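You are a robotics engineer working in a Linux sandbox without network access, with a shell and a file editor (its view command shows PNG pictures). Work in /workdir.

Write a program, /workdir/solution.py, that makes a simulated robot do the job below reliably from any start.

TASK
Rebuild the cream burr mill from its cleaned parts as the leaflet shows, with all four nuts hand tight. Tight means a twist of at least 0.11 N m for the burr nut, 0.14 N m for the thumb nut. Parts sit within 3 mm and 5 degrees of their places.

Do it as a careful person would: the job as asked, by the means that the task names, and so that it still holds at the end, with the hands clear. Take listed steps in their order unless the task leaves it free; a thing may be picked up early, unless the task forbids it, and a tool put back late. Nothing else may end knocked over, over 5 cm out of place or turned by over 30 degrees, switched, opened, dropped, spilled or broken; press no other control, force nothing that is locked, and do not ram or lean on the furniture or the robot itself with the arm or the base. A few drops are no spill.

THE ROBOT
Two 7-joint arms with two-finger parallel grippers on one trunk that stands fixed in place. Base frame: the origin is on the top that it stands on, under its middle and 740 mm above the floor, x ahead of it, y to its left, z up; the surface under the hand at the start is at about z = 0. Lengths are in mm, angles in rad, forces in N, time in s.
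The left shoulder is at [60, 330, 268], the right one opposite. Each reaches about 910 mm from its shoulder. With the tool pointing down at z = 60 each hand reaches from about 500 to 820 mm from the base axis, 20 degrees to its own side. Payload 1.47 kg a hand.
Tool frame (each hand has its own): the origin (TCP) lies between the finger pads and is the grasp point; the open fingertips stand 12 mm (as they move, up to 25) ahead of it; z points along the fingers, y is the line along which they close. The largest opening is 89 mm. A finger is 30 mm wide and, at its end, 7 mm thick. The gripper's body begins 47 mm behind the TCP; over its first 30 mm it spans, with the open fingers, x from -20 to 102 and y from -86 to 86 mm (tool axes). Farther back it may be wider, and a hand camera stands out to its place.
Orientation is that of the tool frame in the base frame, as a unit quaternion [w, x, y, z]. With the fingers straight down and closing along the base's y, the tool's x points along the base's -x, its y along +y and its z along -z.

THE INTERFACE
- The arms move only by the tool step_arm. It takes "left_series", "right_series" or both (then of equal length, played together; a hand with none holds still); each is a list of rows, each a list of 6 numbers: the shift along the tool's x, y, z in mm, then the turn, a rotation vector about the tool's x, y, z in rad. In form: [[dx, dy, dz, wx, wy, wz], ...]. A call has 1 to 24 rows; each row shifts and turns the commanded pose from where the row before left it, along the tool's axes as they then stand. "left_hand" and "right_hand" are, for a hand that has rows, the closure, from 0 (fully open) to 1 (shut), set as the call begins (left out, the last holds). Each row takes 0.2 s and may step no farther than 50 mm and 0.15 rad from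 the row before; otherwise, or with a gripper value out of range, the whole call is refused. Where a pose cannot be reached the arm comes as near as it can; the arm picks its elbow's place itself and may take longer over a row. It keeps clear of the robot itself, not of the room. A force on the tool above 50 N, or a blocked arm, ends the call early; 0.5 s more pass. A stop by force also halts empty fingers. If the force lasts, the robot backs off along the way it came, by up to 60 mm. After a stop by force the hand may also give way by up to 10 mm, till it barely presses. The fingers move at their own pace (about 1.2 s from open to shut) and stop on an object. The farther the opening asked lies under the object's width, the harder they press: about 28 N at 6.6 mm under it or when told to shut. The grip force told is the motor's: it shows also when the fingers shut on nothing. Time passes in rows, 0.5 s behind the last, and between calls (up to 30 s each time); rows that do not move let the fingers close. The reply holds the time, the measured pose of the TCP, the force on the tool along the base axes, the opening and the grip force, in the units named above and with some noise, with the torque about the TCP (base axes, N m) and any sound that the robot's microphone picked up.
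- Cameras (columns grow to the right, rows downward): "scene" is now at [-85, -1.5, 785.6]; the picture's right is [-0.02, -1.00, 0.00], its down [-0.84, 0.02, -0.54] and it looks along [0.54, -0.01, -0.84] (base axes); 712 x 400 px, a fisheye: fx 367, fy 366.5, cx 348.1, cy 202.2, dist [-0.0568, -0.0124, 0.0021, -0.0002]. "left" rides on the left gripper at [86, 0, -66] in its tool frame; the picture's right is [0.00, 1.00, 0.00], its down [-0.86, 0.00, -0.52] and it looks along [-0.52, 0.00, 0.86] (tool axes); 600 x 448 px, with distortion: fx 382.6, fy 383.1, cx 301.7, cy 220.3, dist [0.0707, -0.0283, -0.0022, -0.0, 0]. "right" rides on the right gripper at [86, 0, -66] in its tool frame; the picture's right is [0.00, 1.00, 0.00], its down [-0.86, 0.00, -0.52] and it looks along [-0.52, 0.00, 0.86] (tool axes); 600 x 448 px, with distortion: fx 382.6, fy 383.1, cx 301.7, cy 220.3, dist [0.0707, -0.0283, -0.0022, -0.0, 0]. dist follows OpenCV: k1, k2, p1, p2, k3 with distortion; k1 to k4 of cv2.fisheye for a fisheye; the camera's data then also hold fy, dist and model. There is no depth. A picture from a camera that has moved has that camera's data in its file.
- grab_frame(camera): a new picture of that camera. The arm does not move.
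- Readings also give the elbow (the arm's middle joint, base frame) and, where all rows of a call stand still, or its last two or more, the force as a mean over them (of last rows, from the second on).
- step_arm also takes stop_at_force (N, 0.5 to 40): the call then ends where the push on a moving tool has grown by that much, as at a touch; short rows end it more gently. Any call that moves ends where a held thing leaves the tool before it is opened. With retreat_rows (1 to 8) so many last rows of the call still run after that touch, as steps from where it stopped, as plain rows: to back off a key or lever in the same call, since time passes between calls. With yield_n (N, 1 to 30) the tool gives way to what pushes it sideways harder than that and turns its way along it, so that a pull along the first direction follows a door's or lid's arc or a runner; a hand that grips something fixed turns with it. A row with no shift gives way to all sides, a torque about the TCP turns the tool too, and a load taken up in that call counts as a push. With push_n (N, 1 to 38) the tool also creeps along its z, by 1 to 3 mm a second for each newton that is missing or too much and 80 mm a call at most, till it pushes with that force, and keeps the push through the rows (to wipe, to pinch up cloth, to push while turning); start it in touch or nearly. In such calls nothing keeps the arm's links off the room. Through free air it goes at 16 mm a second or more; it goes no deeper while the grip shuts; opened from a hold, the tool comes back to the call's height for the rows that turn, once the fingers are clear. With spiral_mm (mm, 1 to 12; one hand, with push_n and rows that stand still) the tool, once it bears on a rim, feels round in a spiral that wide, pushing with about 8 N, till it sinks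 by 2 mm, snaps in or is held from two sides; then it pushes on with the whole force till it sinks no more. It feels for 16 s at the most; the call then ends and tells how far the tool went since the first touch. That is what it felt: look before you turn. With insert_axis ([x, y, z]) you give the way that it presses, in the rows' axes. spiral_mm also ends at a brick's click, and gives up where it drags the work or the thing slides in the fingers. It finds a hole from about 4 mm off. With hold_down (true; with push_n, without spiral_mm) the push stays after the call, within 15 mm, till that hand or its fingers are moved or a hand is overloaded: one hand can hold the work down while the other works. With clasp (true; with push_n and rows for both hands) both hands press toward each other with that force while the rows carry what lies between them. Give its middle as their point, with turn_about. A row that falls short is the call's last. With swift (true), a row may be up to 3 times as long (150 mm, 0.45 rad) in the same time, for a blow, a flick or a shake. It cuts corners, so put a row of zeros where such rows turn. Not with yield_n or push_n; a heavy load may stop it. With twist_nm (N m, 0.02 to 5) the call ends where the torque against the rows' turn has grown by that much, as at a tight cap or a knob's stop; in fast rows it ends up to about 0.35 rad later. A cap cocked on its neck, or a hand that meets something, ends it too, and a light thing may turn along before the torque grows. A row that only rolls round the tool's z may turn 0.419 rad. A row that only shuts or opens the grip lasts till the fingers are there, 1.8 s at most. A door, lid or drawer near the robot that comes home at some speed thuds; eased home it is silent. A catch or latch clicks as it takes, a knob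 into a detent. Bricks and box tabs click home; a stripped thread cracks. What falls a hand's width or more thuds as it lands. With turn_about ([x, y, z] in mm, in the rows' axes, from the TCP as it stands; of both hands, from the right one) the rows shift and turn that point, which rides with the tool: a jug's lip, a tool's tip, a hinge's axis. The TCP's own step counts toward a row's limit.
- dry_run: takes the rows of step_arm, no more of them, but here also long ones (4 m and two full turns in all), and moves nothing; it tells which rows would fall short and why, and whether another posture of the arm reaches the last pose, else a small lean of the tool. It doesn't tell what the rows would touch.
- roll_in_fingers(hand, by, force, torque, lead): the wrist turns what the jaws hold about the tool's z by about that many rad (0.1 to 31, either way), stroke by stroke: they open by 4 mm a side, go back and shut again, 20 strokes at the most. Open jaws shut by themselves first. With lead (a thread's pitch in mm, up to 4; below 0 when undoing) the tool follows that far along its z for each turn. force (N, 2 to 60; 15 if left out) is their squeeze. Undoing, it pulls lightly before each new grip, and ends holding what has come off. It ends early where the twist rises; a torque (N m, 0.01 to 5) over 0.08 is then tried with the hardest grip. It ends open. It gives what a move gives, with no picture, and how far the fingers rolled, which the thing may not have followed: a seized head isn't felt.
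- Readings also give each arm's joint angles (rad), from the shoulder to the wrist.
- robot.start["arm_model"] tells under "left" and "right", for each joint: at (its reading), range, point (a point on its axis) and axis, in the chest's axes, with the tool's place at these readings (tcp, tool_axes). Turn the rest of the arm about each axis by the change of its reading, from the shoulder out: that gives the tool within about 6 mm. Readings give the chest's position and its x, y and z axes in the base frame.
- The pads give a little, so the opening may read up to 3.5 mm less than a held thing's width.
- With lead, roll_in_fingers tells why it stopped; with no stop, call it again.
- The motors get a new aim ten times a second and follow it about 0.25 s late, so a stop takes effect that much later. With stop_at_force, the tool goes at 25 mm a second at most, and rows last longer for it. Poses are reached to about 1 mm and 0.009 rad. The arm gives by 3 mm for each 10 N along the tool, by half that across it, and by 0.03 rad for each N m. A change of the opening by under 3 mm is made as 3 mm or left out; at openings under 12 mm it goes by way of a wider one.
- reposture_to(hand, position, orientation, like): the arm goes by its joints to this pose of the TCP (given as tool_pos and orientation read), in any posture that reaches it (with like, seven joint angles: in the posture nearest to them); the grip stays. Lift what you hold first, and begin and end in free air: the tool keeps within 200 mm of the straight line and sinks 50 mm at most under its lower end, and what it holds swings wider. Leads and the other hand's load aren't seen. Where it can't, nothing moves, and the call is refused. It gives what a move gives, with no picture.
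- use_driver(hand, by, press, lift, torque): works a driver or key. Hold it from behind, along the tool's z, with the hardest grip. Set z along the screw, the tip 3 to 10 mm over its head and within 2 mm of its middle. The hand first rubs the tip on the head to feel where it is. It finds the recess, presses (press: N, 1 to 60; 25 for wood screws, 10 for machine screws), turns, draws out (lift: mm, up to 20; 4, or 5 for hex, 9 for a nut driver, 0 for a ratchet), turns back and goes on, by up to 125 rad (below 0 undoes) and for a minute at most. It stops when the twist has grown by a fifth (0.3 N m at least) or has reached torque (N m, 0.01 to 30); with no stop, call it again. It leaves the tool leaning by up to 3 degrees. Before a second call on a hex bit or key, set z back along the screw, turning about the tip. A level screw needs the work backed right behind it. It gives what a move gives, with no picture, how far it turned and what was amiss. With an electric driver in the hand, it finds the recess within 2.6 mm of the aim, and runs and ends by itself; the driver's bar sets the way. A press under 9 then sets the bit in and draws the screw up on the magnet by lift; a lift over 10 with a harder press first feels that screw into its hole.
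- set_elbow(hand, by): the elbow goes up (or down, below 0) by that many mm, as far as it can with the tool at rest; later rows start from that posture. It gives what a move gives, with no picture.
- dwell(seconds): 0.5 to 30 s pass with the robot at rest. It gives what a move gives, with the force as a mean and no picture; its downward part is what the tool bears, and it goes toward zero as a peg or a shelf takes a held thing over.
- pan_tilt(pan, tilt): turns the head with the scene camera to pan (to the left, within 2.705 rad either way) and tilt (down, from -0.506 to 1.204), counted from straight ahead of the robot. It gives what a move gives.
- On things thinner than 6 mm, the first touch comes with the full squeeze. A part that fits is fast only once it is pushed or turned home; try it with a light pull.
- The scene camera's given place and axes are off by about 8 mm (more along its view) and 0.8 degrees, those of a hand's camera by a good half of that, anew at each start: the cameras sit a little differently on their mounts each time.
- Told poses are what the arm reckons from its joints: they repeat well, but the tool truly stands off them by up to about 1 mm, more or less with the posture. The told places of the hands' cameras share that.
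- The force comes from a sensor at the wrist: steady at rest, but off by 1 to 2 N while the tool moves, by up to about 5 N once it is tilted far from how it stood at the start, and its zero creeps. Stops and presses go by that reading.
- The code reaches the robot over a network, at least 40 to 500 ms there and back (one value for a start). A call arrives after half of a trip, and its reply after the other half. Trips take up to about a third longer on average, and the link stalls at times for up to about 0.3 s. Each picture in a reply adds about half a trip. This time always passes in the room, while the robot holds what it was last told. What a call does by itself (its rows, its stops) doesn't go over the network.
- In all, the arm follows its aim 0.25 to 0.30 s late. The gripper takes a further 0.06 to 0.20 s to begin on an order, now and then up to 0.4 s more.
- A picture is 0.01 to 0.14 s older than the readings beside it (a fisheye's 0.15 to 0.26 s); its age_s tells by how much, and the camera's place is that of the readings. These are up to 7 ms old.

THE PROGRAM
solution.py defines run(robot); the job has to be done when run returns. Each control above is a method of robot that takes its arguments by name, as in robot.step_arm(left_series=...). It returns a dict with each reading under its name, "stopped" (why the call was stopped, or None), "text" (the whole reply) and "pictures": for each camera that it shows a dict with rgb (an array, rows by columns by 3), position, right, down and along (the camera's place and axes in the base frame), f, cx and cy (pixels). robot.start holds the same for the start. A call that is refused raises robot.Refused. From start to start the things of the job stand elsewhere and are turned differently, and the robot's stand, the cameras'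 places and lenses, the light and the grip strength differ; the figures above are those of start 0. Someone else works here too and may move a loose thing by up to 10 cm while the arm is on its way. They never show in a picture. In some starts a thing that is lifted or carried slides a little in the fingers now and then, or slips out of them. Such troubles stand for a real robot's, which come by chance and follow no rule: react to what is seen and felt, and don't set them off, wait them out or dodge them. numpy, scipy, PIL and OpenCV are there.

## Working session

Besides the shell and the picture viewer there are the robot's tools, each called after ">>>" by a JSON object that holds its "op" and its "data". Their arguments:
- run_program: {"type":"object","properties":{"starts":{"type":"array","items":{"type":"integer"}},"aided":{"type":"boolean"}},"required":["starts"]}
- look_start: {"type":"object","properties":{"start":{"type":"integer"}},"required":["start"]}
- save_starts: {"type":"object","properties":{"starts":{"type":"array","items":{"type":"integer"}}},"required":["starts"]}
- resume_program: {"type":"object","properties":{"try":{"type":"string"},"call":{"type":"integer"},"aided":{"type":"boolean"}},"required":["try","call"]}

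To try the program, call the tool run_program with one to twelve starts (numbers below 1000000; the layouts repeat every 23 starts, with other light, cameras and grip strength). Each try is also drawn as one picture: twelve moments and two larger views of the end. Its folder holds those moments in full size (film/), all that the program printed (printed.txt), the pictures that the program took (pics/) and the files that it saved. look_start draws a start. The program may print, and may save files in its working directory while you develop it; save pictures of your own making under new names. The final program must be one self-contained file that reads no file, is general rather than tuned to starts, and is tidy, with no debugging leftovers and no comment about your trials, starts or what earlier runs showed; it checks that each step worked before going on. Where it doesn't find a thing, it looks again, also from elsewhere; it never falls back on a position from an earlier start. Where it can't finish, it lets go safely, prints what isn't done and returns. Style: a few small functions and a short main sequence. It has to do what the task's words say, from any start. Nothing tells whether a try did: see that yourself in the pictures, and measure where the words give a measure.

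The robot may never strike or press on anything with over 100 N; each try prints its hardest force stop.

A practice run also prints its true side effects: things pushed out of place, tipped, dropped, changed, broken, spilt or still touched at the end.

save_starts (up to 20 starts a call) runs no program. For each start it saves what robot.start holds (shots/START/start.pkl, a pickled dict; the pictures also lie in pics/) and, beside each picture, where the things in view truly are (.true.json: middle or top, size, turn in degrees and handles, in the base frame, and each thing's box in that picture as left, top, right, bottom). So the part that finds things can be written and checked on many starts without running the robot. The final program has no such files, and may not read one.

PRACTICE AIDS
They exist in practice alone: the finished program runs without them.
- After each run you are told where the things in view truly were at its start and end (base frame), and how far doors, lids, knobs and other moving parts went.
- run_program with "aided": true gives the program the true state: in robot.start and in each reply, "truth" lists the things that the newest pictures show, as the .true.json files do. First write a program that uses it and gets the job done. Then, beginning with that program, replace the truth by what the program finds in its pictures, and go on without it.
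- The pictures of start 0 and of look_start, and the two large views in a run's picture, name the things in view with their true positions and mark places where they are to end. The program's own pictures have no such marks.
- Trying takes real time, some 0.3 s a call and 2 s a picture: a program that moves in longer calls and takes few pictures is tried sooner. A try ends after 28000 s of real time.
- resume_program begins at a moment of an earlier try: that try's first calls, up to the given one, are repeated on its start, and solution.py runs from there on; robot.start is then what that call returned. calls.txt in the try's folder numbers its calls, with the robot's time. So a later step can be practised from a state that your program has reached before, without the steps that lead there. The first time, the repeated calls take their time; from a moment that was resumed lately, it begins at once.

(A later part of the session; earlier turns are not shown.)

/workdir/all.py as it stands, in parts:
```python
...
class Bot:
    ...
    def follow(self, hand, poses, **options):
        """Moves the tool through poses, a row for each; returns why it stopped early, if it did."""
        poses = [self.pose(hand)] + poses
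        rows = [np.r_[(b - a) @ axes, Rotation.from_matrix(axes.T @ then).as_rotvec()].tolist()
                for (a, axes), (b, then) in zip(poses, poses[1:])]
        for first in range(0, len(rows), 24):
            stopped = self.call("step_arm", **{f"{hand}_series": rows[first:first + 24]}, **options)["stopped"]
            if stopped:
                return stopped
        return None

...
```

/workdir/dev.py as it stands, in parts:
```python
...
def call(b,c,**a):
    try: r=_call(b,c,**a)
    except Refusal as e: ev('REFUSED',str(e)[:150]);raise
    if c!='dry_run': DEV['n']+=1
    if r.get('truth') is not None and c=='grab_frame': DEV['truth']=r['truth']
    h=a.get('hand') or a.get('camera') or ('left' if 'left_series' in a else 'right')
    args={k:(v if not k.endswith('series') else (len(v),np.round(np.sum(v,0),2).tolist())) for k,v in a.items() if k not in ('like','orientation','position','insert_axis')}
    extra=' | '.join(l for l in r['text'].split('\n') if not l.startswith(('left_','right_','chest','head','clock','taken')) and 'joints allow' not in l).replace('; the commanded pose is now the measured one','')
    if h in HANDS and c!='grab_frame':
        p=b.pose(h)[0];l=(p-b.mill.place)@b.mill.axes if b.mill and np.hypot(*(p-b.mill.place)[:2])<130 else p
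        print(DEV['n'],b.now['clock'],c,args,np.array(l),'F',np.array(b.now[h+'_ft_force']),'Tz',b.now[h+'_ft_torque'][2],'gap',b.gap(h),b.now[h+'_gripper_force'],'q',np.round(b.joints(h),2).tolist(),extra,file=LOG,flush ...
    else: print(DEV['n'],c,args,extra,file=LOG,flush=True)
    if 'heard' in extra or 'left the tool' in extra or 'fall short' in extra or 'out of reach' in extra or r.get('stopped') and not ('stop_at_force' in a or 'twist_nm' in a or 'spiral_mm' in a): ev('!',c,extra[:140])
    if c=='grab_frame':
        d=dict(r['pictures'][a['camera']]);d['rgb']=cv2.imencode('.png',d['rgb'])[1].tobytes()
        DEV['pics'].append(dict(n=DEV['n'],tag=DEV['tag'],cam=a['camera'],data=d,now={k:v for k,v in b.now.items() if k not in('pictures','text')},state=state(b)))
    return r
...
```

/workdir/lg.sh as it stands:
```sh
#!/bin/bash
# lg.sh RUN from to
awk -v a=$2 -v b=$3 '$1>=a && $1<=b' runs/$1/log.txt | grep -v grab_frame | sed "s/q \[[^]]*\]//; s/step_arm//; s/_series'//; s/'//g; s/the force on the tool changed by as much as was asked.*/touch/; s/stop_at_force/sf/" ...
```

```bash
cd /workdir && W=210 ./lg.sh 043_start9 864 929
```

```text
865 1512.0  {left: (1, [0.5, 0.17, 9.5, -0.0, -0.0, 0.0]), sf: 6} [ 37.2 -22.1 202.8] F [-0.2  0.   0.2] Tz 0.0 gap 21.6 27.2  
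866 1513.7  {left: (12, [0.03, 0.11, 17.5, 0.0, 0.0, 0.0]), sf: 4} [ 37.4 -22.5 200.4] F [-0.5  0.1  0.7] Tz 0.0 gap 21.6 27.6  stopped in row 5 (left hand): touch
867 1518.4  {left: (6, [0.0, 0.0, 0.0, 0.0, 0.0, 0.0]), push_n: 8, spiral_mm: 3} [ 38.9 -21.7 191.2] F [0.  0.2 0.8] Tz -0.03 gap 21.6 28.4  the left tool went since the first touch: [-0.2, 1.7, -8.8] | stopped
868 1519.8  {left: (4, [0.07, 0.04, 5.9, 0.0, 0.0, 0.0]), sf: 4} [ 38.9 -21.6 191.2] F [-0.2  0.1  0.8] Tz -0.03 gap 21.1 26.6  stopped in row 3 (left hand): touch
869 1522.0  {left: (3, [0.0, 0.0, 0.0, 0.0, 0.0, 1.2]), twist_nm: 0.12} [ 40.6 -20.8 191.3] F [-0.2 -0.1 -0.5] Tz -0.01 gap 21.1 27.5  the left forearm leant on something, up to 57 N | hardest press of base, tr
870 1523.5  {left: (10, [0.0, 0.0, 0.0, 0.0, 0.0, 0.39]), twist_nm: 0.2} [ 40.8 -20.7 191.3] F [-0.3 -0.9 -0.5] Tz -0.03 gap 21.1 26.8  the left forearm leant on something, up to 52 N | hardest press of base, t
871 1526.0  {left: (8, [0.0, 0.0, 0.11, 0.0, 0.0, -2.04]), left_hand: 0.6629213483146068} [ 40.6 -20.2 191.1] F [-0.2 -0.1  0.2] Tz -0.02 gap 30.4 0.1  hardest press of base, trunk or arm so far: 53 N | stops s
872 1527.6  {left: (1, [0.0, 0.0, 0.0, 0.0, 0.0, 0.0]), left_hand: 0.8539325842696629} [ 41.5 -22.7 191.8] F [ 6.6 -0.8  0. ] Tz -0.01 gap 21.1 22.5  hardest press of base, trunk or arm so far: 53 N | stops so 
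873 1532.6  {left: (21, [0.0, 0.0, 0.0, 0.0, 0.0, 0.8]), twist_nm: 0.2} [ 41.7 -23.4 191.2] F [ 6.4 -2.5  0.1] Tz 0.01 gap 21.1 23.0  hardest press of base, trunk or arm so far: 53 N | stops so far: 2
874 1535.1  {left: (5, [0.0, 0.0, 0.1, 0.0, 0.0, -0.8]), left_hand: 0.6629213483146068} [ 40.7 -21.2 190.7] F [0.1 0.2 0.4] Tz 0.0 gap 29.5 0.1  hardest press of base, trunk or arm so far: 53 N | stops so far: 
875 1536.4  {left: (1, [0.0, 0.0, 0.0, 0.0, 0.0, 0.0]), left_hand: 0.8539325842696629} [ 41.3 -22.6 191.1] F [ 4.9 -0.5  0.1] Tz -0.01 gap 22.0 23.1  hardest press of base, trunk or arm so far: 53 N | stops so 
876 1538.7  {left: (6, [0.0, 0.0, 0.0, 0.0, 0.0, 2.4]), twist_nm: 0.12} [ 41.4 -22.5 190.1] F [0.3 2.1 0.7] Tz 0.02 gap 22.0 23.1  the left forearm leant on something, up to 44 N | hardest press of base, trunk 
877 1540.4  {left: (11, [0.0, 0.0, 0.0, 0.0, 0.0, 0.41]), twist_nm: 0.2} [ 41.4 -22.5 190.2] F [ 0.3 -0.4  0.3] Tz -0.01 gap 22.0 23.1  the left forearm leant on something, up to 54 N | hardest press of base, t
878 1543.2  {left: (8, [0.0, 0.0, 0.26, 0.0, 0.0, -2.01]), left_hand: 0.6629213483146068} [ 41.4 -22.5 189.8] F [-0.2  0.1  0.1] Tz -0.01 gap 30.0 0.0  the left forearm leant on something, up to 5 N | hardest p
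879 1545.0  {left: (1, [0.0, 0.0, 0.0, 0.0, 0.0, 0.0]), left_hand: 0.8539325842696629} [ 41.3 -22.1 189.6] F [-3.9 -2.4  0.7] Tz -0.02 gap 22.0 27.3  hardest press of base, trunk or arm so far: 54 N | stops so 
880 1549.9  {left: (21, [0.0, 0.0, 0.0, 0.0, 0.0, 0.8]), twist_nm: 0.2} [ 41.4 -21.9 189.2] F [-2.7  3.3  0.2] Tz 0.02 gap 22.0 27.7  hardest press of base, trunk or arm so far: 54 N | stops so far: 4
881 1551.6  {left: (4, [0.0, 0.0, 0.1, 0.0, 0.0, -0.8]), left_hand: 0.6629213483146068} [ 41.4 -22.6 189.8] F [-0.3  0.1  0.1] Tz -0.01 gap 30.0 0.1  hardest press of base, trunk or arm so far: 54 N | stops so 
882 1553.7  {left: (1, [0.0, 0.0, 0.0, 0.0, 0.0, 0.0]), left_hand: 0.8539325842696629} [ 41.4 -22.  189.3] F [-0.4 -0.1  0.1] Tz 0.02 gap 21.6 27.5  hardest press of base, trunk or arm so far: 54 N | stops so f
883 1557.4  {left: (6, [0.0, 0.0, 0.0, 0.0, 0.0, 2.4]), twist_nm: 0.12} [ 41.9 -21.7 188.6] F [-0.3 -0.1  0.3] Tz 0.01 gap 21.6 27.4  the left forearm leant on something, up to 60 N | hardest press of base, tru
884 1560.5  {left: (10, [0.0, 0.0, 0.0, 0.0, 0.0, 0.37]), twist_nm: 0.2} [ 42.  -21.5 188.5] F [ 0.4 -0.6  0.1] Tz -0.02 gap 21.1 26.9  the left forearm leant on something, up to 59 N | hardest press of base, t
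885 1563.2  {left: (8, [0.0, 0.0, 0.28, 0.0, 0.0, -2.21]), left_hand: 0.6629213483146068} [ 41.9 -21.2 187.8] F [-0.4  0.1  0.4] Tz 0.0 gap 30.4 0.0  hardest press of base, trunk or arm so far: 60 N | stops so 
886 1564.8  {left: (1, [0.0, 0.0, 0.0, 0.0, 0.0, 0.0]), left_hand: 0.8539325842696629} [ 42.3 -21.6 188.1] F [ 1.7 -0.5  0.4] Tz -0.03 gap 21.6 22.9  hardest press of base, trunk or arm so far: 60 N | stops so 
887 1569.7  {left: (21, [0.0, 0.0, 0.0, 0.0, 0.0, 0.8]), twist_nm: 0.2} [ 42.4 -22.1 187.9] F [0.2 0.1 0.3] Tz -0.01 gap 21.1 22.5  hardest press of base, trunk or arm so far: 60 N | stops so far: 6
888 1571.7  {left: (4, [0.0, 0.0, 0.1, 0.0, 0.0, -0.8]), left_hand: 0.6629213483146068} [ 41.4 -21.2 187.9] F [-0.7 -0.1 -0.2] Tz -0.01 gap 29.5 0.2  hardest press of base, trunk or arm so far: 60 N | stops so 
889 1573.3  {left: (1, [0.0, 0.0, 0.0, 0.0, 0.0, 0.0]), left_hand: 0.8539325842696629} [ 41.6 -21.7 188.6] F [ 2.2 -0.4  0.2] Tz 0.01 gap 22.0 23.0  hardest press of base, trunk or arm so far: 60 N | stops so f
890 1577.8  {left: (6, [0.0, 0.0, 0.0, 0.0, 0.0, 2.4]), twist_nm: 0.12} [ 45.8 -21.1 187.6] F [-1.7  1.8  1.8] Tz 0.0 gap 22.0 23.6  the left forearm leant on something, up to 108 N | hardest press of base, tru
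891 1579.2  {left: (5, [0.0, 0.0, 0.0, 0.0, 0.0, 0.17]), twist_nm: 0.2} [ 45.9 -21.  187.6] F [-0.8  0.3  1.8] Tz 0.02 gap 22.0 23.6  the left forearm leant on something, up to 53 N | hardest press of base, tru
892 1581.8  {left: (8, [0.0, 0.0, 0.29, 0.0, 0.0, -2.24]), left_hand: 0.6629213483146068} [ 45.5 -21.2 187. ] F [-0.3  0.1  0.1] Tz -0.01 gap 30.0 0.1  the left forearm leant on something, up to 30 N | hardest 
893 1583.8  {left: (1, [0.0, 0.0, 0.0, 0.0, 0.0, 0.0]), left_hand: 0.8539325842696629} [ 45.6 -21.3 187.1] F [-0.3  0.1  0.1] Tz 0.01 gap 21.6 27.5  hardest press of base, trunk or arm so far: 98 N | stops so f
894 1588.7  {left: (21, [0.0, 0.0, 0.0, 0.0, 0.0, 0.8]), twist_nm: 0.2} [ 45.6 -21.2 186.8] F [-0.1  0.2  0.5] Tz 0.01 gap 21.6 27.7  hardest press of base, trunk or arm so far: 98 N | stops so far: 8
895 1590.7  {left: (4, [0.0, 0.0, 0.0, 0.0, 0.0, -0.8]), left_hand: 0.6629213483146068} [ 45.8 -21.2 187. ] F [-0.3  0.3  0.5] Tz -0.01 gap 30.4 0.0  hardest press of base, trunk or arm so far: 98 N | stops so 
896 1592.2  {left: (1, [0.0, 0.0, 0.0, 0.0, 0.0, 0.0]), left_hand: 0.8539325842696629} [ 45.8 -21.2 187.4] F [-0.5  0.2  0.5] Tz -0.01 gap 22.0 23.6  hardest press of base, trunk or arm so far: 98 N | stops so 
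897 1594.8  {left: (6, [0.0, 0.0, 0.0, 0.0, 0.0, 2.4]), twist_nm: 0.12} [ 46.5 -21.2 186.6] F [-0.9  2.4  1.3] Tz 0.02 gap 22.0 23.4  the left forearm leant on something, up to 51 N | hardest press of base, tru
898 1596.6  {left: (6, [0.0, 0.0, 0.0, 0.0, 0.0, 0.21]), twist_nm: 0.2} [ 46.5 -21.2 186.6] F [-0.4  1.9  2.4] Tz 0.01 gap 22.0 23.5  the left forearm leant on something, up to 57 N | hardest press of base, tru
899 1599.1  {left: (8, [0.0, 0.0, 0.0, 0.0, 0.0, -2.21]), left_hand: 0.6629213483146068} [ 46.4 -21.  187.1] F [-0.4  0.2  0.1] Tz -0.01 gap 30.0 0.1  the left forearm leant on something, up to 30 N | hardest p
900 1601.0  {left: (1, [0.0, 0.0, 0.0, 0.0, 0.0, 0.0]), left_hand: 0.8539325842696629} [ 46.5 -21.  185.8] F [-0.1  0.2  0.3] Tz 0.0 gap 22.0 27.4  hardest press of base, trunk or arm so far: 98 N | stops so fa
901 1606.7  {left: (21, [0.0, 0.0, 0.0, 0.0, 0.0, 0.8]), twist_nm: 0.2} [ 46.6 -21.2 185.5] F [ 1.3 -0.5 -2.5] Tz -0.04 gap 22.0 27.4  hardest press of base, trunk or arm so far: 98 N | stops so far: 10
902 1609.4  {left: (5, [0.0, 0.0, 0.0, 0.0, 0.0, -0.8]), left_hand: 0.6629213483146068} [ 46.4 -21.5 186.2] F [-0.4  0.   0.2] Tz 0.0 gap 30.0 0.1  hardest press of base, trunk or arm so far: 98 N | stops so fa
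903 1611.5  {left: (1, [0.0, 0.0, 0.0, 0.0, 0.0, 0.0]), left_hand: 0.8539325842696629} [ 46.4 -21.2 186.2] F [-0.8  0.2  0.2] Tz -0.01 gap 21.6 27.8  hardest press of base, trunk or arm so far: 98 N | stops so 
904 1614.4  {left: (6, [0.0, 0.0, 0.0, 0.0, 0.0, 2.4]), twist_nm: 0.12} [ 47.1 -21.1 185.4] F [-0.5  0.1  0.5] Tz -0.03 gap 21.6 26.9  the left forearm leant on something, up to 40 N | hardest press of base, tr
905 1616.3  {left: (6, [0.0, 0.0, 0.0, 0.0, 0.0, 0.22]), twist_nm: 0.2} [ 47.  -21.1 185.4] F [-1.5 -3.2  0.6] Tz 0.0 gap 21.6 27.5  the left forearm leant on something, up to 29 N | hardest press of base, trun
906 1619.0  {left: (8, [0.0, 0.0, 0.0, 0.0, 0.0, -2.4]), left_hand: 0.6629213483146068} [ 46.6 -21.6 185.5] F [-0.4  0.2  0.1] Tz -0.01 gap 30.4 0.1  the left forearm leant on something, up to 34 N | hardest pr
907 1620.7  {left: (1, [0.0, 0.0, 0.0, 0.0, 0.0, 0.0]), left_hand: 0.8539325842696629} [ 46.5 -21.5 185.4] F [-0.3  0.1  0.2] Tz 0.01 gap 22.0 23.7  hardest press of base, trunk or arm so far: 98 N | stops so f
908 1623.2  {left: (6, [0.0, 0.0, 0.0, 0.0, 0.0, 2.4]), twist_nm: 0.12} [ 47.  -20.7 184.1] F [-1.2  2.2  1.9] Tz 0.01 gap 22.0 22.8  the left forearm leant on something, up to 47 N | hardest press of base, tru
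909 1624.9  {left: (2, [0.0, 0.0, 0.0, 0.0, 0.0, 0.05]), twist_nm: 0.2} [ 47.  -20.6 184.1] F [ 0.1 -0.6  0.2] Tz -0.02 gap 22.0 23.3  the left forearm leant on something, up to 55 N | hardest press of base, tr
910 1627.6  {left: (8, [0.0, 0.0, 0.0, 0.0, 0.0, -2.4]), left_hand: 0.6629213483146068} [ 46.7 -21.1 184.2] F [-0.2  0.1  0.2] Tz -0.01 gap 30.0 0.0  the left forearm leant on something, up to 9 N | hardest pre
911 1629.5  {left: (1, [0.0, 0.0, 0.0, 0.0, 0.0, 0.0]), left_hand: 0.8539325842696629} [ 47.3 -20.9 184.3] F [-0.1  0.   0.2] Tz -0.02 gap 21.6 28.3  hardest press of base, trunk or arm so far: 98 N | stops so 
912 1634.4  {left: (21, [0.0, 0.0, 0.0, 0.0, 0.0, 0.8]), twist_nm: 0.2} [ 47.5 -21.4 184.3] F [ 2.7 -2.4  0. ] Tz 0.02 gap 21.6 28.1  hardest press of base, trunk or arm so far: 98 N | stops so far: 13
913 1636.6  {left: (5, [0.0, 0.0, 0.0, 0.0, 0.0, -0.8]), left_hand: 0.6629213483146068} [ 47.4 -20.8 184.3] F [-0.5  0.   0.1] Tz -0.01 gap 29.5 0.2  hardest press of base, trunk or arm so far: 98 N | stops so 
914 1638.1  {left: (1, [0.0, 0.0, 0.0, 0.0, 0.0, 0.0]), left_hand: 0.8539325842696629} [ 47.6 -21.  184.3] F [ 1.4 -0.2  0.1] Tz 0.02 gap 21.6 22.2  hardest press of base, trunk or arm so far: 98 N | stops so f
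915 1640.0  {left: (6, [0.0, 0.0, 0.0, 0.0, 0.0, 2.4]), twist_nm: 0.12} [ 47.3 -20.9 183. ] F [ 2.9 -3.9  0.2] Tz 0.01 gap 21.6 22.3  the left forearm leant on something, up to 20 N | hardest press of base, tru
916 1643.0  {left: (9, [0.0, 0.0, 0.0, 0.0, 0.0, -2.4]), left_hand: 0.6629213483146068} [ 47.1 -20.7 184.2] F [-0.2  0.1 -0.2] Tz 0.0 gap 30.4 0.0  the left forearm leant on something, up to 33 N | hardest pres
917 1644.5  {left: (1, [0.0, 0.0, 0.0, 0.0, 0.0, 0.0]), left_hand: 0.8539325842696629} [ 46.9 -20.9 184.1] F [-0.7 -0.1  0.3] Tz 0.01 gap 22.0 23.4  hardest press of base, trunk or arm so far: 98 N | stops so f
918 1647.8  {left: (6, [0.0, 0.0, 0.0, 0.0, 0.0, 2.4]), twist_nm: 0.12} [ 47.2 -20.7 183.4] F [-0.9  0.1  0.4] Tz -0.02 gap 22.0 23.1  the left forearm leant on something, up to 51 N | hardest press of base, tr
919 1648.9  {left: (2, [0.0, 0.0, 0.0, 0.0, 0.0, 0.05]), twist_nm: 0.2} [ 47.2 -20.7 183.3] F [-0.6  0.1  0.4] Tz 0.01 gap 22.0 23.6  hardest press of base, trunk or arm so far: 98 N | stops so far: 14
920 1651.6  {left: (9, [0.0, 0.0, 0.0, 0.0, 0.0, -2.41]), left_hand: 0.6629213483146068} [ 47.2 -20.7 182.9] F [-0.6  0.3  0. ] Tz -0.01 gap 30.0 0.0  hardest press of base, trunk or arm so far: 98 N | stops so
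921 1653.5  {left: (1, [0.0, 0.0, 0.0, 0.0, 0.0, 0.0]), left_hand: 0.8539325842696629} [ 47.3 -20.8 183. ] F [-0.3  0.2  0.2] Tz 0.02 gap 21.1 27.5  hardest press of base, trunk or arm so far: 98 N | stops so f
922 1655.0  {left: (6, [0.0, 0.0, 0.0, 0.0, 0.0, 2.4]), twist_nm: 0.12} [ 47.5 -21.  182.9] F [-1.2 -0.2  0.6] Tz -0.14 gap 21.1 27.1  hardest press of base, trunk or arm so far: 98 N | stops so far: 14 | stopp
923 1656.4  {left: (21, [0.0, 0.0, 0.0, 0.0, 0.0, 0.8]), twist_nm: 0.2} [ 47.5 -21.  182.8] F [-0.2  0.2  0.5] Tz -0.1 gap 21.1 27.9  hardest press of base, trunk or arm so far: 98 N | stops so far: 14 | stoppe
924 1658.8  {left: (6, [0.0, 0.0, 0.0, 0.0, 0.0, -1.23]), left_hand: 0.6629213483146068} [ 47.7 -21.4 182.8] F [-0.5  0.   0.1] Tz -0.01 gap 30.4 0.0  hardest press of base, trunk or arm so far: 98 N | stops so
925 1660.3  {left: (1, [0.0, 0.0, 0.0, 0.0, 0.0, 0.0]), left_hand: 0.8539325842696629} [ 47.3 -20.6 183. ] F [-2.7  0.2  1. ] Tz -0.02 gap 22.0 23.7  hardest press of base, trunk or arm so far: 98 N | stops so 
926 1667.2  {left: (21, [0.0, 0.0, 0.0, 0.0, 0.0, 0.8]), twist_nm: 0.2} [ 47.4 -20.7 182.5] F [-0.3  0.3  0.1] Tz -0.08 gap 21.1 21.9  hardest press of base, trunk or arm so far: 98 N | stops so far: 14 | stopp
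927 1668.5  {left: (1, [0.0, 0.0, 0.0, 0.0, 0.0, 0.0]), left_hand: 0.6730337078651685} [ 47.4 -20.7 182.5] F [-0.3  0.1  0.1] Tz -0.01 gap 29.5 0.0  hardest press of base, trunk or arm so far: 98 N | stops so f
928 1671.3  {left: (3, [-0.24, 0.02, -54.06, 0.0, 0.0, 0.0]), sf: 10} [ 47.3 -20.2 236.3] F [-0.3  0.   0. ] Tz 0.0 gap 29.5 0.1  hardest press of base, trunk or arm so far: 98 N | stops so far: 14
```

```bash
cd /workdir && W=210 ./lg.sh 043_start9 794 836 | head -42;  W=210 ./lg.sh 043_start7 475 500
```

```text
795 1380.7  {right: (2, [0.02, 0.24, 10.6, 0.0, 0.0, 0.0]), sf: 6} [-37.1 -22.7 203. ] F [ 1.  -0.3 -0.4] Tz -0.01 gap 21.6 23.0  
796 1382.8  {right: (12, [-0.02, 0.14, 17.4, 0.0, 0.0, 0.0]), sf: 4} [-36.6 -23.  196.9] F [ 1.  -0.8 -0.6] Tz -0.01 gap 21.6 22.3  stopped in row 7 (right hand): touch
797 1385.5  {right: (6, [0.0, 0.0, 0.0, 0.0, 0.0, 0.0]), push_n: 8, spiral_mm: 3} [-37.5 -23.5 190.5] F [ 1.3 -0.5  0.6] Tz -0.04 gap 21.1 28.0  the right tool went since the first touch: [-0.3, -1.2, -6.6] | s
798 1386.9  {right: (4, [-0.02, 0.02, 4.9, 0.0, 0.0, 0.0]), sf: 4} [-37.5 -23.5 190.5] F [ 1.  -0.2  0.4] Tz -0.03 gap 21.1 27.5  stopped in row 4 (right hand): touch
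799 1388.3  {right: (3, [0.0, 0.0, 0.0, 0.0, 0.0, 1.2]), twist_nm: 0.12} [-36.6 -22.9 190.3] F [ 1.7  5.4 -1.8] Tz 0.01 gap 21.1 27.6  
800 1391.7  {right: (9, [0.0, 0.0, 0.15, 0.0, 0.0, -2.41]), right_hand: 0.6629213483146068} [-37.3 -23.5 190.9] F [ 0.7 -0.4 -0.3] Tz -0.01 gap 30.4 0.1  
801 1393.0  {right: (1, [0.0, 0.0, 0.0, 0.0, 0.0, 0.0]), right_hand: 0.8539325842696629} [-36.8 -24.5 190.6] F [ 2.9  0.8 -0.1] Tz -0.01 gap 22.0 23.4  
802 1394.9  {right: (6, [0.0, 0.0, 0.0, 0.0, 0.0, 2.4]), twist_nm: 0.12} [-36.5 -23.3 190.5] F [ 3.5  3.3 -0.3] Tz 0.01 gap 22.0 23.7  
803 1397.8  {right: (8, [0.0, 0.0, 0.31, 0.0, 0.0, -2.4]), right_hand: 0.6629213483146068} [-37.5 -24.3 190.8] F [ 0.8 -0.9 -0.2] Tz -0.02 gap 30.0 0.1  
804 1399.9  {right: (1, [0.0, 0.0, 0.0, 0.0, 0.0, 0.0]), right_hand: 0.8539325842696629} [-36.7 -24.8 190.4] F [ 3.8  0.8 -0.2] Tz -0.02 gap 21.6 27.1  
805 1401.8  {right: (6, [0.0, 0.0, 0.0, 0.0, 0.0, 2.4]), twist_nm: 0.12} [-36.5 -23.1 190.2] F [ 2.1  4.8 -0.2] Tz 0.01 gap 21.6 27.6  
806 1404.9  {right: (8, [0.0, 0.0, 0.31, 0.0, 0.0, -2.4]), right_hand: 0.6629213483146068} [-37.  -23.3 189.7] F [ 0.9 -0.5 -0.2] Tz -0.02 gap 29.5 0.2  
807 1406.2  {right: (1, [0.0, 0.0, 0.0, 0.0, 0.0, 0.0]), right_hand: 0.8539325842696629} [-36.8 -24.2 189.5] F [ 3.4  0.7 -0.2] Tz -0.01 gap 21.6 22.7  
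808 1408.2  {right: (6, [0.0, 0.0, 0.0, 0.0, 0.0, 2.4]), twist_nm: 0.12} [-36.6 -23.5 189.3] F [ 3.4  3.1 -0.3] Tz 0.01 gap 21.6 21.8  
809 1411.5  {right: (9, [0.0, 0.0, 0.31, 0.0, 0.0, -2.4]), right_hand: 0.6629213483146068} [-37.8 -24.3 190. ] F [ 1.1 -0.3 -0.2] Tz -0.02 gap 29.5 0.1  
810 1412.8  {right: (1, [0.0, 0.0, 0.0, 0.0, 0.0, 0.0]), right_hand: 0.8539325842696629} [-36.5 -24.4 189.9] F [ 3.3  0.9 -0.2] Tz -0.02 gap 22.0 23.1  
811 1414.7  {right: (6, [0.0, 0.0, 0.0, 0.0, 0.0, 2.4]), twist_nm: 0.12} [-36.4 -23.8 189.5] F [ 3.2  2.9 -0.3] Tz 0.01 gap 22.0 22.9  
812 1418.1  {right: (9, [0.0, 0.0, 0.31, 0.0, 0.0, -2.4]), right_hand: 0.6629213483146068} [-37.1 -23.6 189.7] F [ 1.  -0.4 -0.4] Tz -0.02 gap 30.0 0.0  
813 1419.9  {right: (1, [0.0, 0.0, 0.0, 0.0, 0.0, 0.0]), right_hand: 0.8539325842696629} [-36.7 -24.3 189.4] F [ 3.6  0.8 -0.2] Tz 0.0 gap 21.1 27.9  
814 1421.8  {right: (6, [0.0, 0.0, 0.0, 0.0, 0.0, 2.4]), twist_nm: 0.12} [-36.4 -23.5 189. ] F [ 3.4  3.  -0.2] Tz 0.0 gap 21.1 27.2  
815 1425.0  {right: (8, [0.0, 0.0, 0.3, 0.0, 0.0, -2.39]), right_hand: 0.6629213483146068} [-37.4 -23.6 189. ] F [ 0.5 -0.5 -0.3] Tz -0.01 gap 30.4 0.1  
816 1426.5  {right: (1, [0.0, 0.0, 0.0, 0.0, 0.0, 0.0]), right_hand: 0.8539325842696629} [-36.8 -24.2 189. ] F [ 3.   1.  -0.3] Tz -0.02 gap 22.0 23.6  
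817 1428.4  {right: (6, [0.0, 0.0, 0.0, 0.0, 0.0, 2.4]), twist_nm: 0.12} [-36.4 -23.6 188.7] F [ 3.4  2.8 -0.3] Tz 0.01 gap 22.0 22.9  
818 1431.5  {right: (8, [0.0, 0.0, 0.31, 0.0, 0.0, -2.4]), right_hand: 0.6629213483146068} [-37.2 -24.  189.3] F [ 1.5 -0.4  0.2] Tz -0.02 gap 30.0 0.0  
819 1433.4  {right: (1, [0.0, 0.0, 0.0, 0.0, 0.0, 0.0]), right_hand: 0.8539325842696629} [-36.9 -24.7 189. ] F [ 4.   1.1 -0.1] Tz -0.03 gap 21.6 27.4  
820 1435.4  {right: (6, [0.0, 0.0, 0.0, 0.0, 0.0, 2.4]), twist_nm: 0.12} [-36.7 -23.1 188.4] F [ 2.9  5.3 -0.3] Tz 0.0 gap 21.6 27.2  
821 1438.5  {right: (9, [0.0, 0.0, 0.31, 0.0, 0.0, -2.4]), right_hand: 0.6629213483146068} [-37.5 -23.7 188.1] F [ 1.  -0.5  0.3] Tz 0.0 gap 30.4 0.1  
822 1440.0  {right: (1, [0.0, 0.0, 0.0, 0.0, 0.0, 0.0]), right_hand: 0.8539325842696629} [-36.6 -24.4 188.6] F [ 3.3  1.  -0.1] Tz 0.0 gap 22.0 23.4  
823 1442.0  {right: (6, [0.0, 0.0, 0.0, 0.0, 0.0, 2.4]), twist_nm: 0.12} [-36.5 -23.8 188.1] F [ 3.5  2.7 -0.2] Tz 0.01 gap 22.0 23.2  
824 1444.9  {right: (8, [0.0, 0.0, 0.31, 0.0, 0.0, -2.4]), right_hand: 0.6629213483146068} [-37.5 -23.5 187.5] F [ 1.1  0.  -0.1] Tz -0.01 gap 30.0 0.0  
825 1446.8  {right: (1, [0.0, 0.0, 0.0, 0.0, 0.0, 0.0]), right_hand: 0.8539325842696629} [-36.7 -24.5 188.3] F [ 3.3  0.8 -0.1] Tz -0.01 gap 21.6 27.6  
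826 1448.7  {right: (6, [0.0, 0.0, 0.0, 0.0, 0.0, 2.4]), twist_nm: 0.12} [-36.5 -23.1 187.9] F [ 3.1  4.4 -0.2] Tz 0.0 gap 21.6 27.6  
827 1452.1  {right: (9, [0.0, 0.0, 0.3, 0.0, 0.0, -2.41]), right_hand: 0.6629213483146068} [-36.9 -23.8 187.6] F [ 0.9 -0.3 -0.2] Tz -0.01 gap 29.5 0.0  
828 1453.4  {right: (1, [0.0, 0.0, 0.0, 0.0, 0.0, 0.0]), right_hand: 0.8539325842696629} [-36.5 -24.2 187.5] F [ 3.1  0.8 -0.3] Tz -0.01 gap 21.6 23.0  
829 1455.6  {right: (6, [0.0, 0.0, 0.0, 0.0, 0.0, 2.4]), twist_nm: 0.12} [-36.5 -23.  187.1] F [1.3 0.8 0. ] Tz 0.01 gap 21.6 22.7  stopped in row 6 (right hand): the torque grew by the amount asked
830 1456.7  {right: (2, [0.0, 0.0, 0.0, 0.0, 0.0, 0.05]), twist_nm: 0.2} [-36.5 -23.  187.1] F [ 1.5  0.  -0.1] Tz 0.16 gap 21.6 22.5  
831 1459.4  {right: (8, [0.0, 0.0, 0.0, 0.0, 0.0, -2.39]), right_hand: 0.6629213483146068} [-36.4 -24.  187.6] F [ 1.3 -0.5  0.1] Tz -0.01 gap 29.5 0.1  
832 1460.9  {right: (1, [0.0, 0.0, 0.0, 0.0, 0.0, 0.0]), right_hand: 0.8539325842696629} [-36.3 -23.9 187.2] F [ 1.2 -0.5  0.1] Tz -0.03 gap 22.0 22.8  
833 1463.6  {right: (21, [0.0, 0.0, 0.0, 0.0, 0.0, 0.8]), twist_nm: 0.2} [-36.3 -24.  187.1] F [ 0.8 -0.2  0.2] Tz -0.09 gap 21.1 27.7  stopped in row 8 (right hand): the torque grew by the amount asked
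834 1464.7  {right: (1, [0.0, 0.0, 0.0, 0.0, 0.0, 0.0]), right_hand: 0.6730337078651685} [-36.3 -24.  187. ] F [ 1.1 -0.3  0. ] Tz -0.02 gap 28.4 0.0  
835 1467.5  {right: (3, [0.63, 0.1, -49.56, 0.0, 0.0, 0.0]), sf: 10} [-36.5 -23.3 237.2] F [ 0.9 -0.4 -0.2] Tz -0.01 gap 28.4 0.1  
475 936.6 reposture_to {hand: right} [ 266.  -101.1 1017.4] F [-0.7 -0.1 -0.8] Tz 0.04 gap 65.5 0.0  
476 938.9 reposture_to {hand: right} [  -4.6 -100.7 1023.9] F [-0.6 -0.2 -0.6] Tz 0.08 gap 65.5 0.0  
478 940.8  {left: (1, [0.3, -0.68, -0.0, -0.0, 0.0, -0.0]), sf: 6} [ -0.2  43.8 237.4] F [ 0.   0.5 -0.2] Tz 0.0 gap 21.3 22.3  
479 942.7  {left: (3, [-0.63, 0.09, 24.8, 0.0, -0.0, -0.0]), sf: 6} [ -0.9  42.9 211.5] F [0.3 0.3 0. ] Tz 0.01 gap 21.3 23.2  
480 943.9  {left: (1, [0.37, -0.4, -1.1, 0.0, -0.0, -0.0]), sf: 6} [  0.2  43.5 213.7] F [ 0.2  0.6 -0.4] Tz 0.0 gap 21.3 22.3  
482 946.0  {left: (2, [-0.85, -0.06, 11.1, -0.0, 0.0, -0.0]), sf: 6} [ -0.8  43.1 202.3] F [ 0.4  0.5 -0.2] Tz 0.0 gap 21.3 22.5  
483 948.2  {left: (12, [0.02, 0.03, 17.1, 0.0, 0.0, 0.0]), sf: 4} [ -0.2  43.5 196.4] F [0.7 0.1 0.7] Tz 0.01 gap 21.3 22.6  stopped in row 7 (left hand): touch
484 966.3  {left: (6, [0.0, 0.0, 0.0, 0.0, 0.0, 0.0]), push_n: 8, spiral_mm: 3} [  4.   46.2 184.9] F [-10.1   4.    7.7] Tz 0.01 gap 21.3 21.5  the left tool went since the first touch: [4.1, -3.6, -6.1]
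485 967.6  {left: (1, [-0.0, 0.0, -0.31, 0.0, 0.0, 0.0]), sf: 4} [  3.9  45.9 184.8] F [-0.2  0.2  1.1] Tz 0.01 gap 21.3 22.6  stopped in row 1 (left hand): touch
486 969.1  {left: (3, [0.0, 0.0, 0.0, 0.0, 0.0, 1.2]), twist_nm: 0.12} [  3.   46.3 184.4] F [-8.2  5.6  5.5] Tz 0.05 gap 21.3 21.4  
487 972.2  {left: (8, [0.0, 0.0, 0.0, 0.0, 0.0, -2.39]), left_hand: 0.6629213483146068} [  4.8  52.8 181.2] F [0.3 0.7 0. ] Tz 0.0 gap 30.4 0.1  
488 974.6  {left: (1, [0.0, 0.0, 0.0, 0.0, 0.0, 0.0]), left_hand: 0.8539325842696629} [  1.6  54.1 179.8] F [-2.4  6.6  0.9] Tz -0.05 gap 21.6 22.1  
489 976.1  {left: (6, [0.0, 0.0, 0.0, 0.0, 0.0, 2.4]), twist_nm: 0.12} [  5.5  53.5 181.3] F [ 2.1 -0.7  0.6] Tz -0.02 gap 21.3 20.6  stopped in row 4 (left hand): the torque grew by the amount asked
490 982.4  {left: (21, [0.0, 0.0, 0.0, 0.0, 0.0, 0.8]), twist_nm: 0.2} [  7.2  48.7 181.1] F [-2.5 -4.1  0.2] Tz 0.07 gap 21.3 20.7  
491 985.4  {left: (6, [0.0, 0.0, 0.0, 0.0, 0.0, -1.53]), left_hand: 0.6629213483146068} [  4.6  53.2 179.4] F [ 0.2  0.5 -0.2] Tz 0.0 gap 30.4 0.0  
492 987.4  {left: (1, [0.0, 0.0, 0.0, 0.0, 0.0, 0.0]), left_hand: 0.8539325842696629} [  1.7  54.1 178.7] F [-2.9  8.   0.8] Tz -0.06 gap 21.3 21.7  
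493 989.0  {left: (6, [0.0, 0.0, 0.0, 0.0, 0.0, 2.4]), twist_nm: 0.12} [  6.7  54.3 179.1] F [ 6.  -5.1 -0.1] Tz 0.04 gap 21.3 21.7  stopped in row 4 (left hand): the torque grew by the amount asked
494 993.4  {left: (21, [0.0, 0.0, 0.0, 0.0, 0.0, 0.8]), twist_nm: 0.2} [  8.   51.7 179.1] F [0.4 0.7 0. ] Tz -0.04 gap 21.3 22.2  stopped in row 11 (left hand): the torque grew by the amount asked
495 995.5  {left: (5, [0.0, 0.0, 0.0, 0.0, 0.0, -1.13]), left_hand: 0.6629213483146068} [  6.   53.4 177.2] F [0.9 5.1 0. ] Tz -0.04 gap 30.7 2.0  
496 997.0  {left: (1, [0.0, 0.0, 0.0, 0.0, 0.0, 0.0]), left_hand: 0.8539325842696629} [  4.6  53.5 178.5] F [-1.9  9.6  3.4] Tz -0.02 gap 21.3 20.7  
497 1002.9  {left: (21, [0.0, 0.0, 0.0, 0.0, 0.0, 0.8]), twist_nm: 0.2} [  5.7  53.1 177.3] F [-0.8  6.5  0.6] Tz 0.14 gap 21.3 20.2  
498 1005.0  {left: (1, [0.0, 0.0, 0.0, 0.0, 0.0, 0.0]), left_hand: 0.6707865168539326} [  5.   55.2 177.2] F [3.3 1.4 0. ] Tz 0.01 gap 29.1 0.0  
499 1008.2  {left: (3, [0.16, -0.29, -59.36, 0.0, 0.0, 0.0]), sf: 10} [  7.4  51.8 238.7] F [ 0.3  0.8 -0.4] Tz 0.0 gap 29.1 0.1  
```

```bash
cd /workdir && awk '$1>=855 && $1<=893' runs/043_start9/log.txt | grep -v grab_frame | sed "s/step_arm//; s/_series'//; s/'//g; s/F \[[^]]*\]//; s/hardest press.*far: [0-9]* N//" | cut -c1-330; grep -c "leant on" runs/04*/log.txt
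```

```text
855 1499.9  {left: (5, [-53.98, 49.58, -42.21, -0.02, 0.01, 0.01])} [485.4 427.4 214.2]  Tz 0.0 gap 21.6 27.6 q [-0.31, -0.1, 0.05, 2.19, 0.08, 1.04, -0.07] 
856 1501.6  {left: (5, [-60.98, 38.82, -27.69, 0.0, -0.01, 0.03])} [433.2 378.9 244. ]  Tz -0.01 gap 21.6 27.2 q [-0.26, -0.33, 0.09, 2.33, 0.1, 1.14, -0.02] 
857 1503.3  {left: (4, [-63.13, 28.93, -10.81, 0.0, -0.01, 0.01])} [376.3 339.1 256.2]  Tz 0.0 gap 21.6 27.3 q [-0.25, -0.56, 0.15, 2.47, 0.15, 1.23, 0.01] 
858 1504.8  {left: (4, [-60.52, 16.13, 4.03, 0.03, -0.0, 0.0])} [ 78.9 -57.1 253.3]  Tz 0.0 gap 21.6 27.2 q [-0.2, -0.79, 0.19, 2.61, 0.17, 1.32, 0.08] 
859 1506.4  {left: (4, [-53.65, 4.14, 16.9, 0.03, 0.0, -0.01])} [ 37.9 -22.1 235.8]  Tz 0.0 gap 21.6 26.9 q [-0.15, -1.02, 0.22, 2.75, 0.19, 1.4, 0.13] 
861 1507.8  {left: (1, [-0.26, 2.1, -0.01, -0.0, -0.0, 0.01]), stop_at_force: 6} [ 38.1 -23.  236.1]  Tz -0.01 gap 21.6 27.0 q [-0.14, -1.01, 0.22, 2.74, 0.19, 1.4, 0.13] 
862 1508.7  {left: (1, [-1.06, -0.08, 0.3, 0.0, 0.0, -0.0]), stop_at_force: 6} [ 37.3 -21.7 236. ]  Tz -0.01 gap 21.6 27.3 q [-0.14, -1.02, 0.22, 2.75, 0.19, 1.4, 0.13] 
863 1510.4  {left: (3, [0.48, 0.28, 23.3, 0.0, 0.0, -0.0]), stop_at_force: 6} [ 37.1 -21.7 212.2]  Tz -0.01 gap 21.6 27.0 q [-0.13, -1.02, 0.24, 2.82, 0.21, 1.34, 0.13] 
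865 1512.0  {left: (1, [0.5, 0.17, 9.5, -0.0, -0.0, 0.0]), stop_at_force: 6} [ 37.2 -22.1 202.8]  Tz 0.0 gap 21.6 27.2 q [-0.13, -1.01, 0.25, 2.84, 0.21, 1.31, 0.14] 
866 1513.7  {left: (12, [0.03, 0.11, 17.5, 0.0, 0.0, 0.0]), stop_at_force: 4} [ 37.4 -22.5 200.4]  Tz 0.0 gap 21.6 27.6 q [-0.13, -1.01, 0.25, 2.85, 0.22, 1.3, 0.14] stopped in row 5 (left hand): the force on the tool changed by as much as was asked; the commanded pose now lies on the rows line, as far along as the tool got
867 1518.4  {left: (6, [0.0, 0.0, 0.0, 0.0, 0.0, 0.0]), push_n: 8, spiral_mm: 3} [ 38.9 -21.7 191.2]  Tz -0.03 gap 21.6 28.4 q [-0.13, -1.0, 0.25, 2.86, 0.22, 1.27, 0.13] the left tool went since the first touch: [-0.2, 1.7, -8.8] | stopped in row 6 (left hand): it sank and bears again, or is held from two sides
868 1519.8  {left: (4, [0.07, 0.04, 5.9, 0.0, 0.0, 0.0]), stop_at_force: 4} [ 38.9 -21.6 191.2]  Tz -0.03 gap 21.1 26.6 q [-0.12, -1.0, 0.25, 2.87, 0.22, 1.27, 0.13] stopped in row 3 (left hand): the force on the tool changed by as much as was asked; the commanded pose now lies on the rows line, as far along as the tool got
869 1522.0  {left: (3, [0.0, 0.0, 0.0, 0.0, 0.0, 1.2]), twist_nm: 0.12} [ 40.6 -20.8 191.3]  Tz -0.01 gap 21.1 27.5 q [0.05, -0.97, 0.1, 2.87, 0.08, 1.25, -0.55] the left forearm leant on something, up to 57 N |  | stops so far: 1 | stopped in row 3 (left hand): the arm was blocked (forearm on something outside)
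870 1523.5  {left: (10, [0.0, 0.0, 0.0, 0.0, 0.0, 0.39]), twist_nm: 0.2} [ 40.8 -20.7 191.3]  Tz -0.03 gap 21.1 26.8 q [0.05, -0.97, 0.09, 2.87, 0.07, 1.25, -0.57] the left forearm leant on something, up to 52 N |  | stops so far: 2 | stopped in row 3 (left hand): the arm was blocked (forearm on something outside)
871 1526.0  {left: (8, [0.0, 0.0, 0.11, 0.0, 0.0, -2.04]), left_hand: 0.6629213483146068} [ 40.6 -20.2 191.1]  Tz -0.02 gap 30.4 0.1 q [-0.44, -1.09, 0.5, 2.85, 0.44, 1.36, 1.1]  | stops so far: 2
872 1527.6  {left: (1, [0.0, 0.0, 0.0, 0.0, 0.0, 0.0]), left_hand: 0.8539325842696629} [ 41.5 -22.7 191.8]  Tz -0.01 gap 21.1 22.5 q [-0.43, -1.09, 0.5, 2.85, 0.44, 1.35, 1.1]  | stops so far: 2
873 1532.6  {left: (21, [0.0, 0.0, 0.0, 0.0, 0.0, 0.8]), twist_nm: 0.2} [ 41.7 -23.4 191.2]  Tz 0.01 gap 21.1 23.0 q [-0.22, -1.01, 0.33, 2.86, 0.28, 1.28, 0.46]  | stops so far: 2
874 1535.1  {left: (5, [0.0, 0.0, 0.1, 0.0, 0.0, -0.8]), left_hand: 0.6629213483146068} [ 40.7 -21.2 190.7]  Tz 0.0 gap 29.5 0.1 q [-0.41, -1.08, 0.48, 2.85, 0.42, 1.35, 1.12]  | stops so far: 2
875 1536.4  {left: (1, [0.0, 0.0, 0.0, 0.0, 0.0, 0.0]), left_hand: 0.8539325842696629} [ 41.3 -22.6 191.1]  Tz -0.01 gap 22.0 23.1 q [-0.41, -1.08, 0.48, 2.85, 0.43, 1.35, 1.12]  | stops so far: 2
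876 1538.7  {left: (6, [0.0, 0.0, 0.0, 0.0, 0.0, 2.4]), twist_nm: 0.12} [ 41.4 -22.5 190.1]  Tz 0.02 gap 22.0 23.1 q [0.09, -0.97, 0.06, 2.88, 0.04, 1.24, -0.49] the left forearm leant on something, up to 44 N |  | stops so far: 3 | stopped in row 6 (left hand): the arm was blocked (forearm on something outside)
877 1540.4  {left: (11, [0.0, 0.0, 0.0, 0.0, 0.0, 0.41]), twist_nm: 0.2} [ 41.4 -22.5 190.2]  Tz -0.01 gap 22.0 23.1 q [0.05, -0.97, 0.09, 2.88, 0.08, 1.24, -0.54] the left forearm leant on something, up to 54 N |  | stops so far: 4 | stopped in row 3 (left hand): the arm was blocked (forearm on something outside)
878 1543.2  {left: (8, [0.0, 0.0, 0.26, 0.0, 0.0, -2.01]), left_hand: 0.6629213483146068} [ 41.4 -22.5 189.8]  Tz -0.01 gap 30.0 0.0 q [-0.42, -1.09, 0.49, 2.85, 0.43, 1.34, 1.12] the left forearm leant on something, up to 5 N |  | stops so far: 4
879 1545.0  {left: (1, [0.0, 0.0, 0.0, 0.0, 0.0, 0.0]), left_hand: 0.8539325842696629} [ 41.3 -22.1 189.6]  Tz -0.02 gap 22.0 27.3 q [-0.42, -1.08, 0.48, 2.85, 0.43, 1.35, 1.12]  | stops so far: 4
880 1549.9  {left: (21, [0.0, 0.0, 0.0, 0.0, 0.0, 0.8]), twist_nm: 0.2} [ 41.4 -21.9 189.2]  Tz 0.02 gap 22.0 27.7 q [-0.21, -1.01, 0.32, 2.87, 0.27, 1.28, 0.48]  | stops so far: 4
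881 1551.6  {left: (4, [0.0, 0.0, 0.1, 0.0, 0.0, -0.8]), left_hand: 0.6629213483146068} [ 41.4 -22.6 189.8]  Tz -0.01 gap 30.0 0.1 q [-0.42, -1.08, 0.49, 2.85, 0.43, 1.34, 1.12]  | stops so far: 4
882 1553.7  {left: (1, [0.0, 0.0, 0.0, 0.0, 0.0, 0.0]), left_hand: 0.8539325842696629} [ 41.4 -22.  189.3]  Tz 0.02 gap 21.6 27.5 q [-0.42, -1.08, 0.49, 2.85, 0.43, 1.35, 1.12]  | stops so far: 4
883 1557.4  {left: (6, [0.0, 0.0, 0.0, 0.0, 0.0, 2.4]), twist_nm: 0.12} [ 41.9 -21.7 188.6]  Tz 0.01 gap 21.6 27.4 q [0.05, -0.96, 0.1, 2.88, 0.07, 1.24, -0.56] the left forearm leant on something, up to 60 N |  | stops so far: 5 | stopped in row 6 (left hand): the arm was blocked (forearm on something outside)
884 1560.5  {left: (10, [0.0, 0.0, 0.0, 0.0, 0.0, 0.37]), twist_nm: 0.2} [ 42.  -21.5 188.5]  Tz -0.02 gap 21.1 26.9 q [0.05, -0.96, 0.09, 2.88, 0.07, 1.24, -0.74] the left forearm leant on something, up to 59 N |  | stops so far: 6 | stopped in row 7 (left hand): the arm was blocked (forearm on something outside)
885 1563.2  {left: (8, [0.0, 0.0, 0.28, 0.0, 0.0, -2.21]), left_hand: 0.6629213483146068} [ 41.9 -21.2 187.8]  Tz 0.0 gap 30.4 0.0 q [-0.46, -1.1, 0.52, 2.85, 0.46, 1.36, 1.1]  | stops so far: 6
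886 1564.8  {left: (1, [0.0, 0.0, 0.0, 0.0, 0.0, 0.0]), left_hand: 0.8539325842696629} [ 42.3 -21.6 188.1]  Tz -0.03 gap 21.6 22.9 q [-0.46, -1.09, 0.52, 2.85, 0.46, 1.36, 1.09]  | stops so far: 6
887 1569.7  {left: (21, [0.0, 0.0, 0.0, 0.0, 0.0, 0.8]), twist_nm: 0.2} [ 42.4 -22.1 187.9]  Tz -0.01 gap 21.1 22.5 q [-0.26, -1.02, 0.36, 2.87, 0.31, 1.28, 0.45]  | stops so far: 6
888 1571.7  {left: (4, [0.0, 0.0, 0.1, 0.0, 0.0, -0.8]), left_hand: 0.6629213483146068} [ 41.4 -21.2 187.9]  Tz -0.01 gap 29.5 0.2 q [-0.46, -1.1, 0.53, 2.85, 0.46, 1.36, 1.09]  | stops so far: 6
889 1573.3  {left: (1, [0.0, 0.0, 0.0, 0.0, 0.0, 0.0]), left_hand: 0.8539325842696629} [ 41.6 -21.7 188.6]  Tz 0.01 gap 22.0 23.0 q [-0.47, -1.1, 0.52, 2.85, 0.47, 1.36, 1.09]  | stops so far: 6
890 1577.8  {left: (6, [0.0, 0.0, 0.0, 0.0, 0.0, 2.4]), twist_nm: 0.12} [ 45.8 -21.1 187.6]  Tz 0.0 gap 22.0 23.6 q [0.09, -0.96, 0.04, 2.88, 0.03, 1.23, -0.72] the left forearm leant on something, up to 108 N |  | stops so far: 7 | stopped in row 6 (left hand): the arm was blocked (forearm on something outside)
891 1579.2  {left: (5, [0.0, 0.0, 0.0, 0.0, 0.0, 0.17]), twist_nm: 0.2} [ 45.9 -21.  187.6]  Tz 0.02 gap 22.0 23.6 q [0.09, -0.96, 0.04, 2.88, 0.03, 1.23, -0.74] the left forearm leant on something, up to 53 N |  | stops so far: 8 | stopped in row 3 (left hand): the arm was blocked (forearm on something outside)
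892 1581.8  {left: (8, [0.0, 0.0, 0.29, 0.0, 0.0, -2.24]), left_hand: 0.6629213483146068} [ 45.5 -21.2 187. ]  Tz -0.01 gap 30.0 0.1 q [-0.46, -1.09, 0.52, 2.86, 0.46, 1.35, 1.09] the left forearm leant on something, up to 30 N |  | stops so far: 8
893 1583.8  {left: (1, [0.0, 0.0, 0.0, 0.0, 0.0, 0.0]), left_hand: 0.8539325842696629} [ 45.6 -21.3 187.1]  Tz 0.01 gap 21.6 27.5 q [-0.46, -1.09, 0.51, 2.85, 0.46, 1.34, 1.09]  | stops so far: 8
runs/040_start1/log.txt:0
runs/040_start13/log.txt:0
runs/040_start14/log.txt:0
runs/040_start15/log.txt:0
runs/040_start16/log.txt:0
runs/040_start17/log.txt:0
runs/040_start18/log.txt:0
runs/040_start19/log.txt:0
runs/040_start20/log.txt:0
runs/040_start21/log.txt:0
runs/040_start22/log.txt:0
runs/040_start5/log.txt:0
runs/041_start10/log.txt:0
runs/041_start12/log.txt:3
runs/041_start13/log.txt:0
runs/041_start14/log.txt:0
runs/041_start17/log.txt:1
runs/041_start19/log.txt:0
runs/041_start2/log.txt:0
runs/041_start21/log.txt:0
runs/041_start3/log.txt:0
runs/041_start4/log.txt:0
runs/041_start6/log.txt:1
runs/041_start7/log.txt:0
runs/042_start10/log.txt:0
runs/042_start11/log.txt:0
runs/042_start14/log.txt:0
runs/042_start15/log.txt:0
runs/042_start22/log.txt:0
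runs/042_start3/log.txt:0
runs/042_start4/log.txt:0
runs/042_start5/log.txt:0
runs/042_start6/log.txt:0
runs/042_start7/log.txt:0
runs/042_start8/log.txt:0
runs/042_start9/log.txt:0
runs/043_start22/log.txt:0
runs/043_start23/log.txt:0
runs/043_start24/log.txt:0
runs/043_start25/log.txt:0
runs/043_start3/log.txt:0
runs/043_start35/log.txt:0
runs/043_start36/log.txt:0
runs/043_start38/log.txt:0
runs/043_start39/log.txt:0
runs/043_start7/log.txt:0
runs/043_start8/log.txt:0
runs/043_start9/log.txt:22
```

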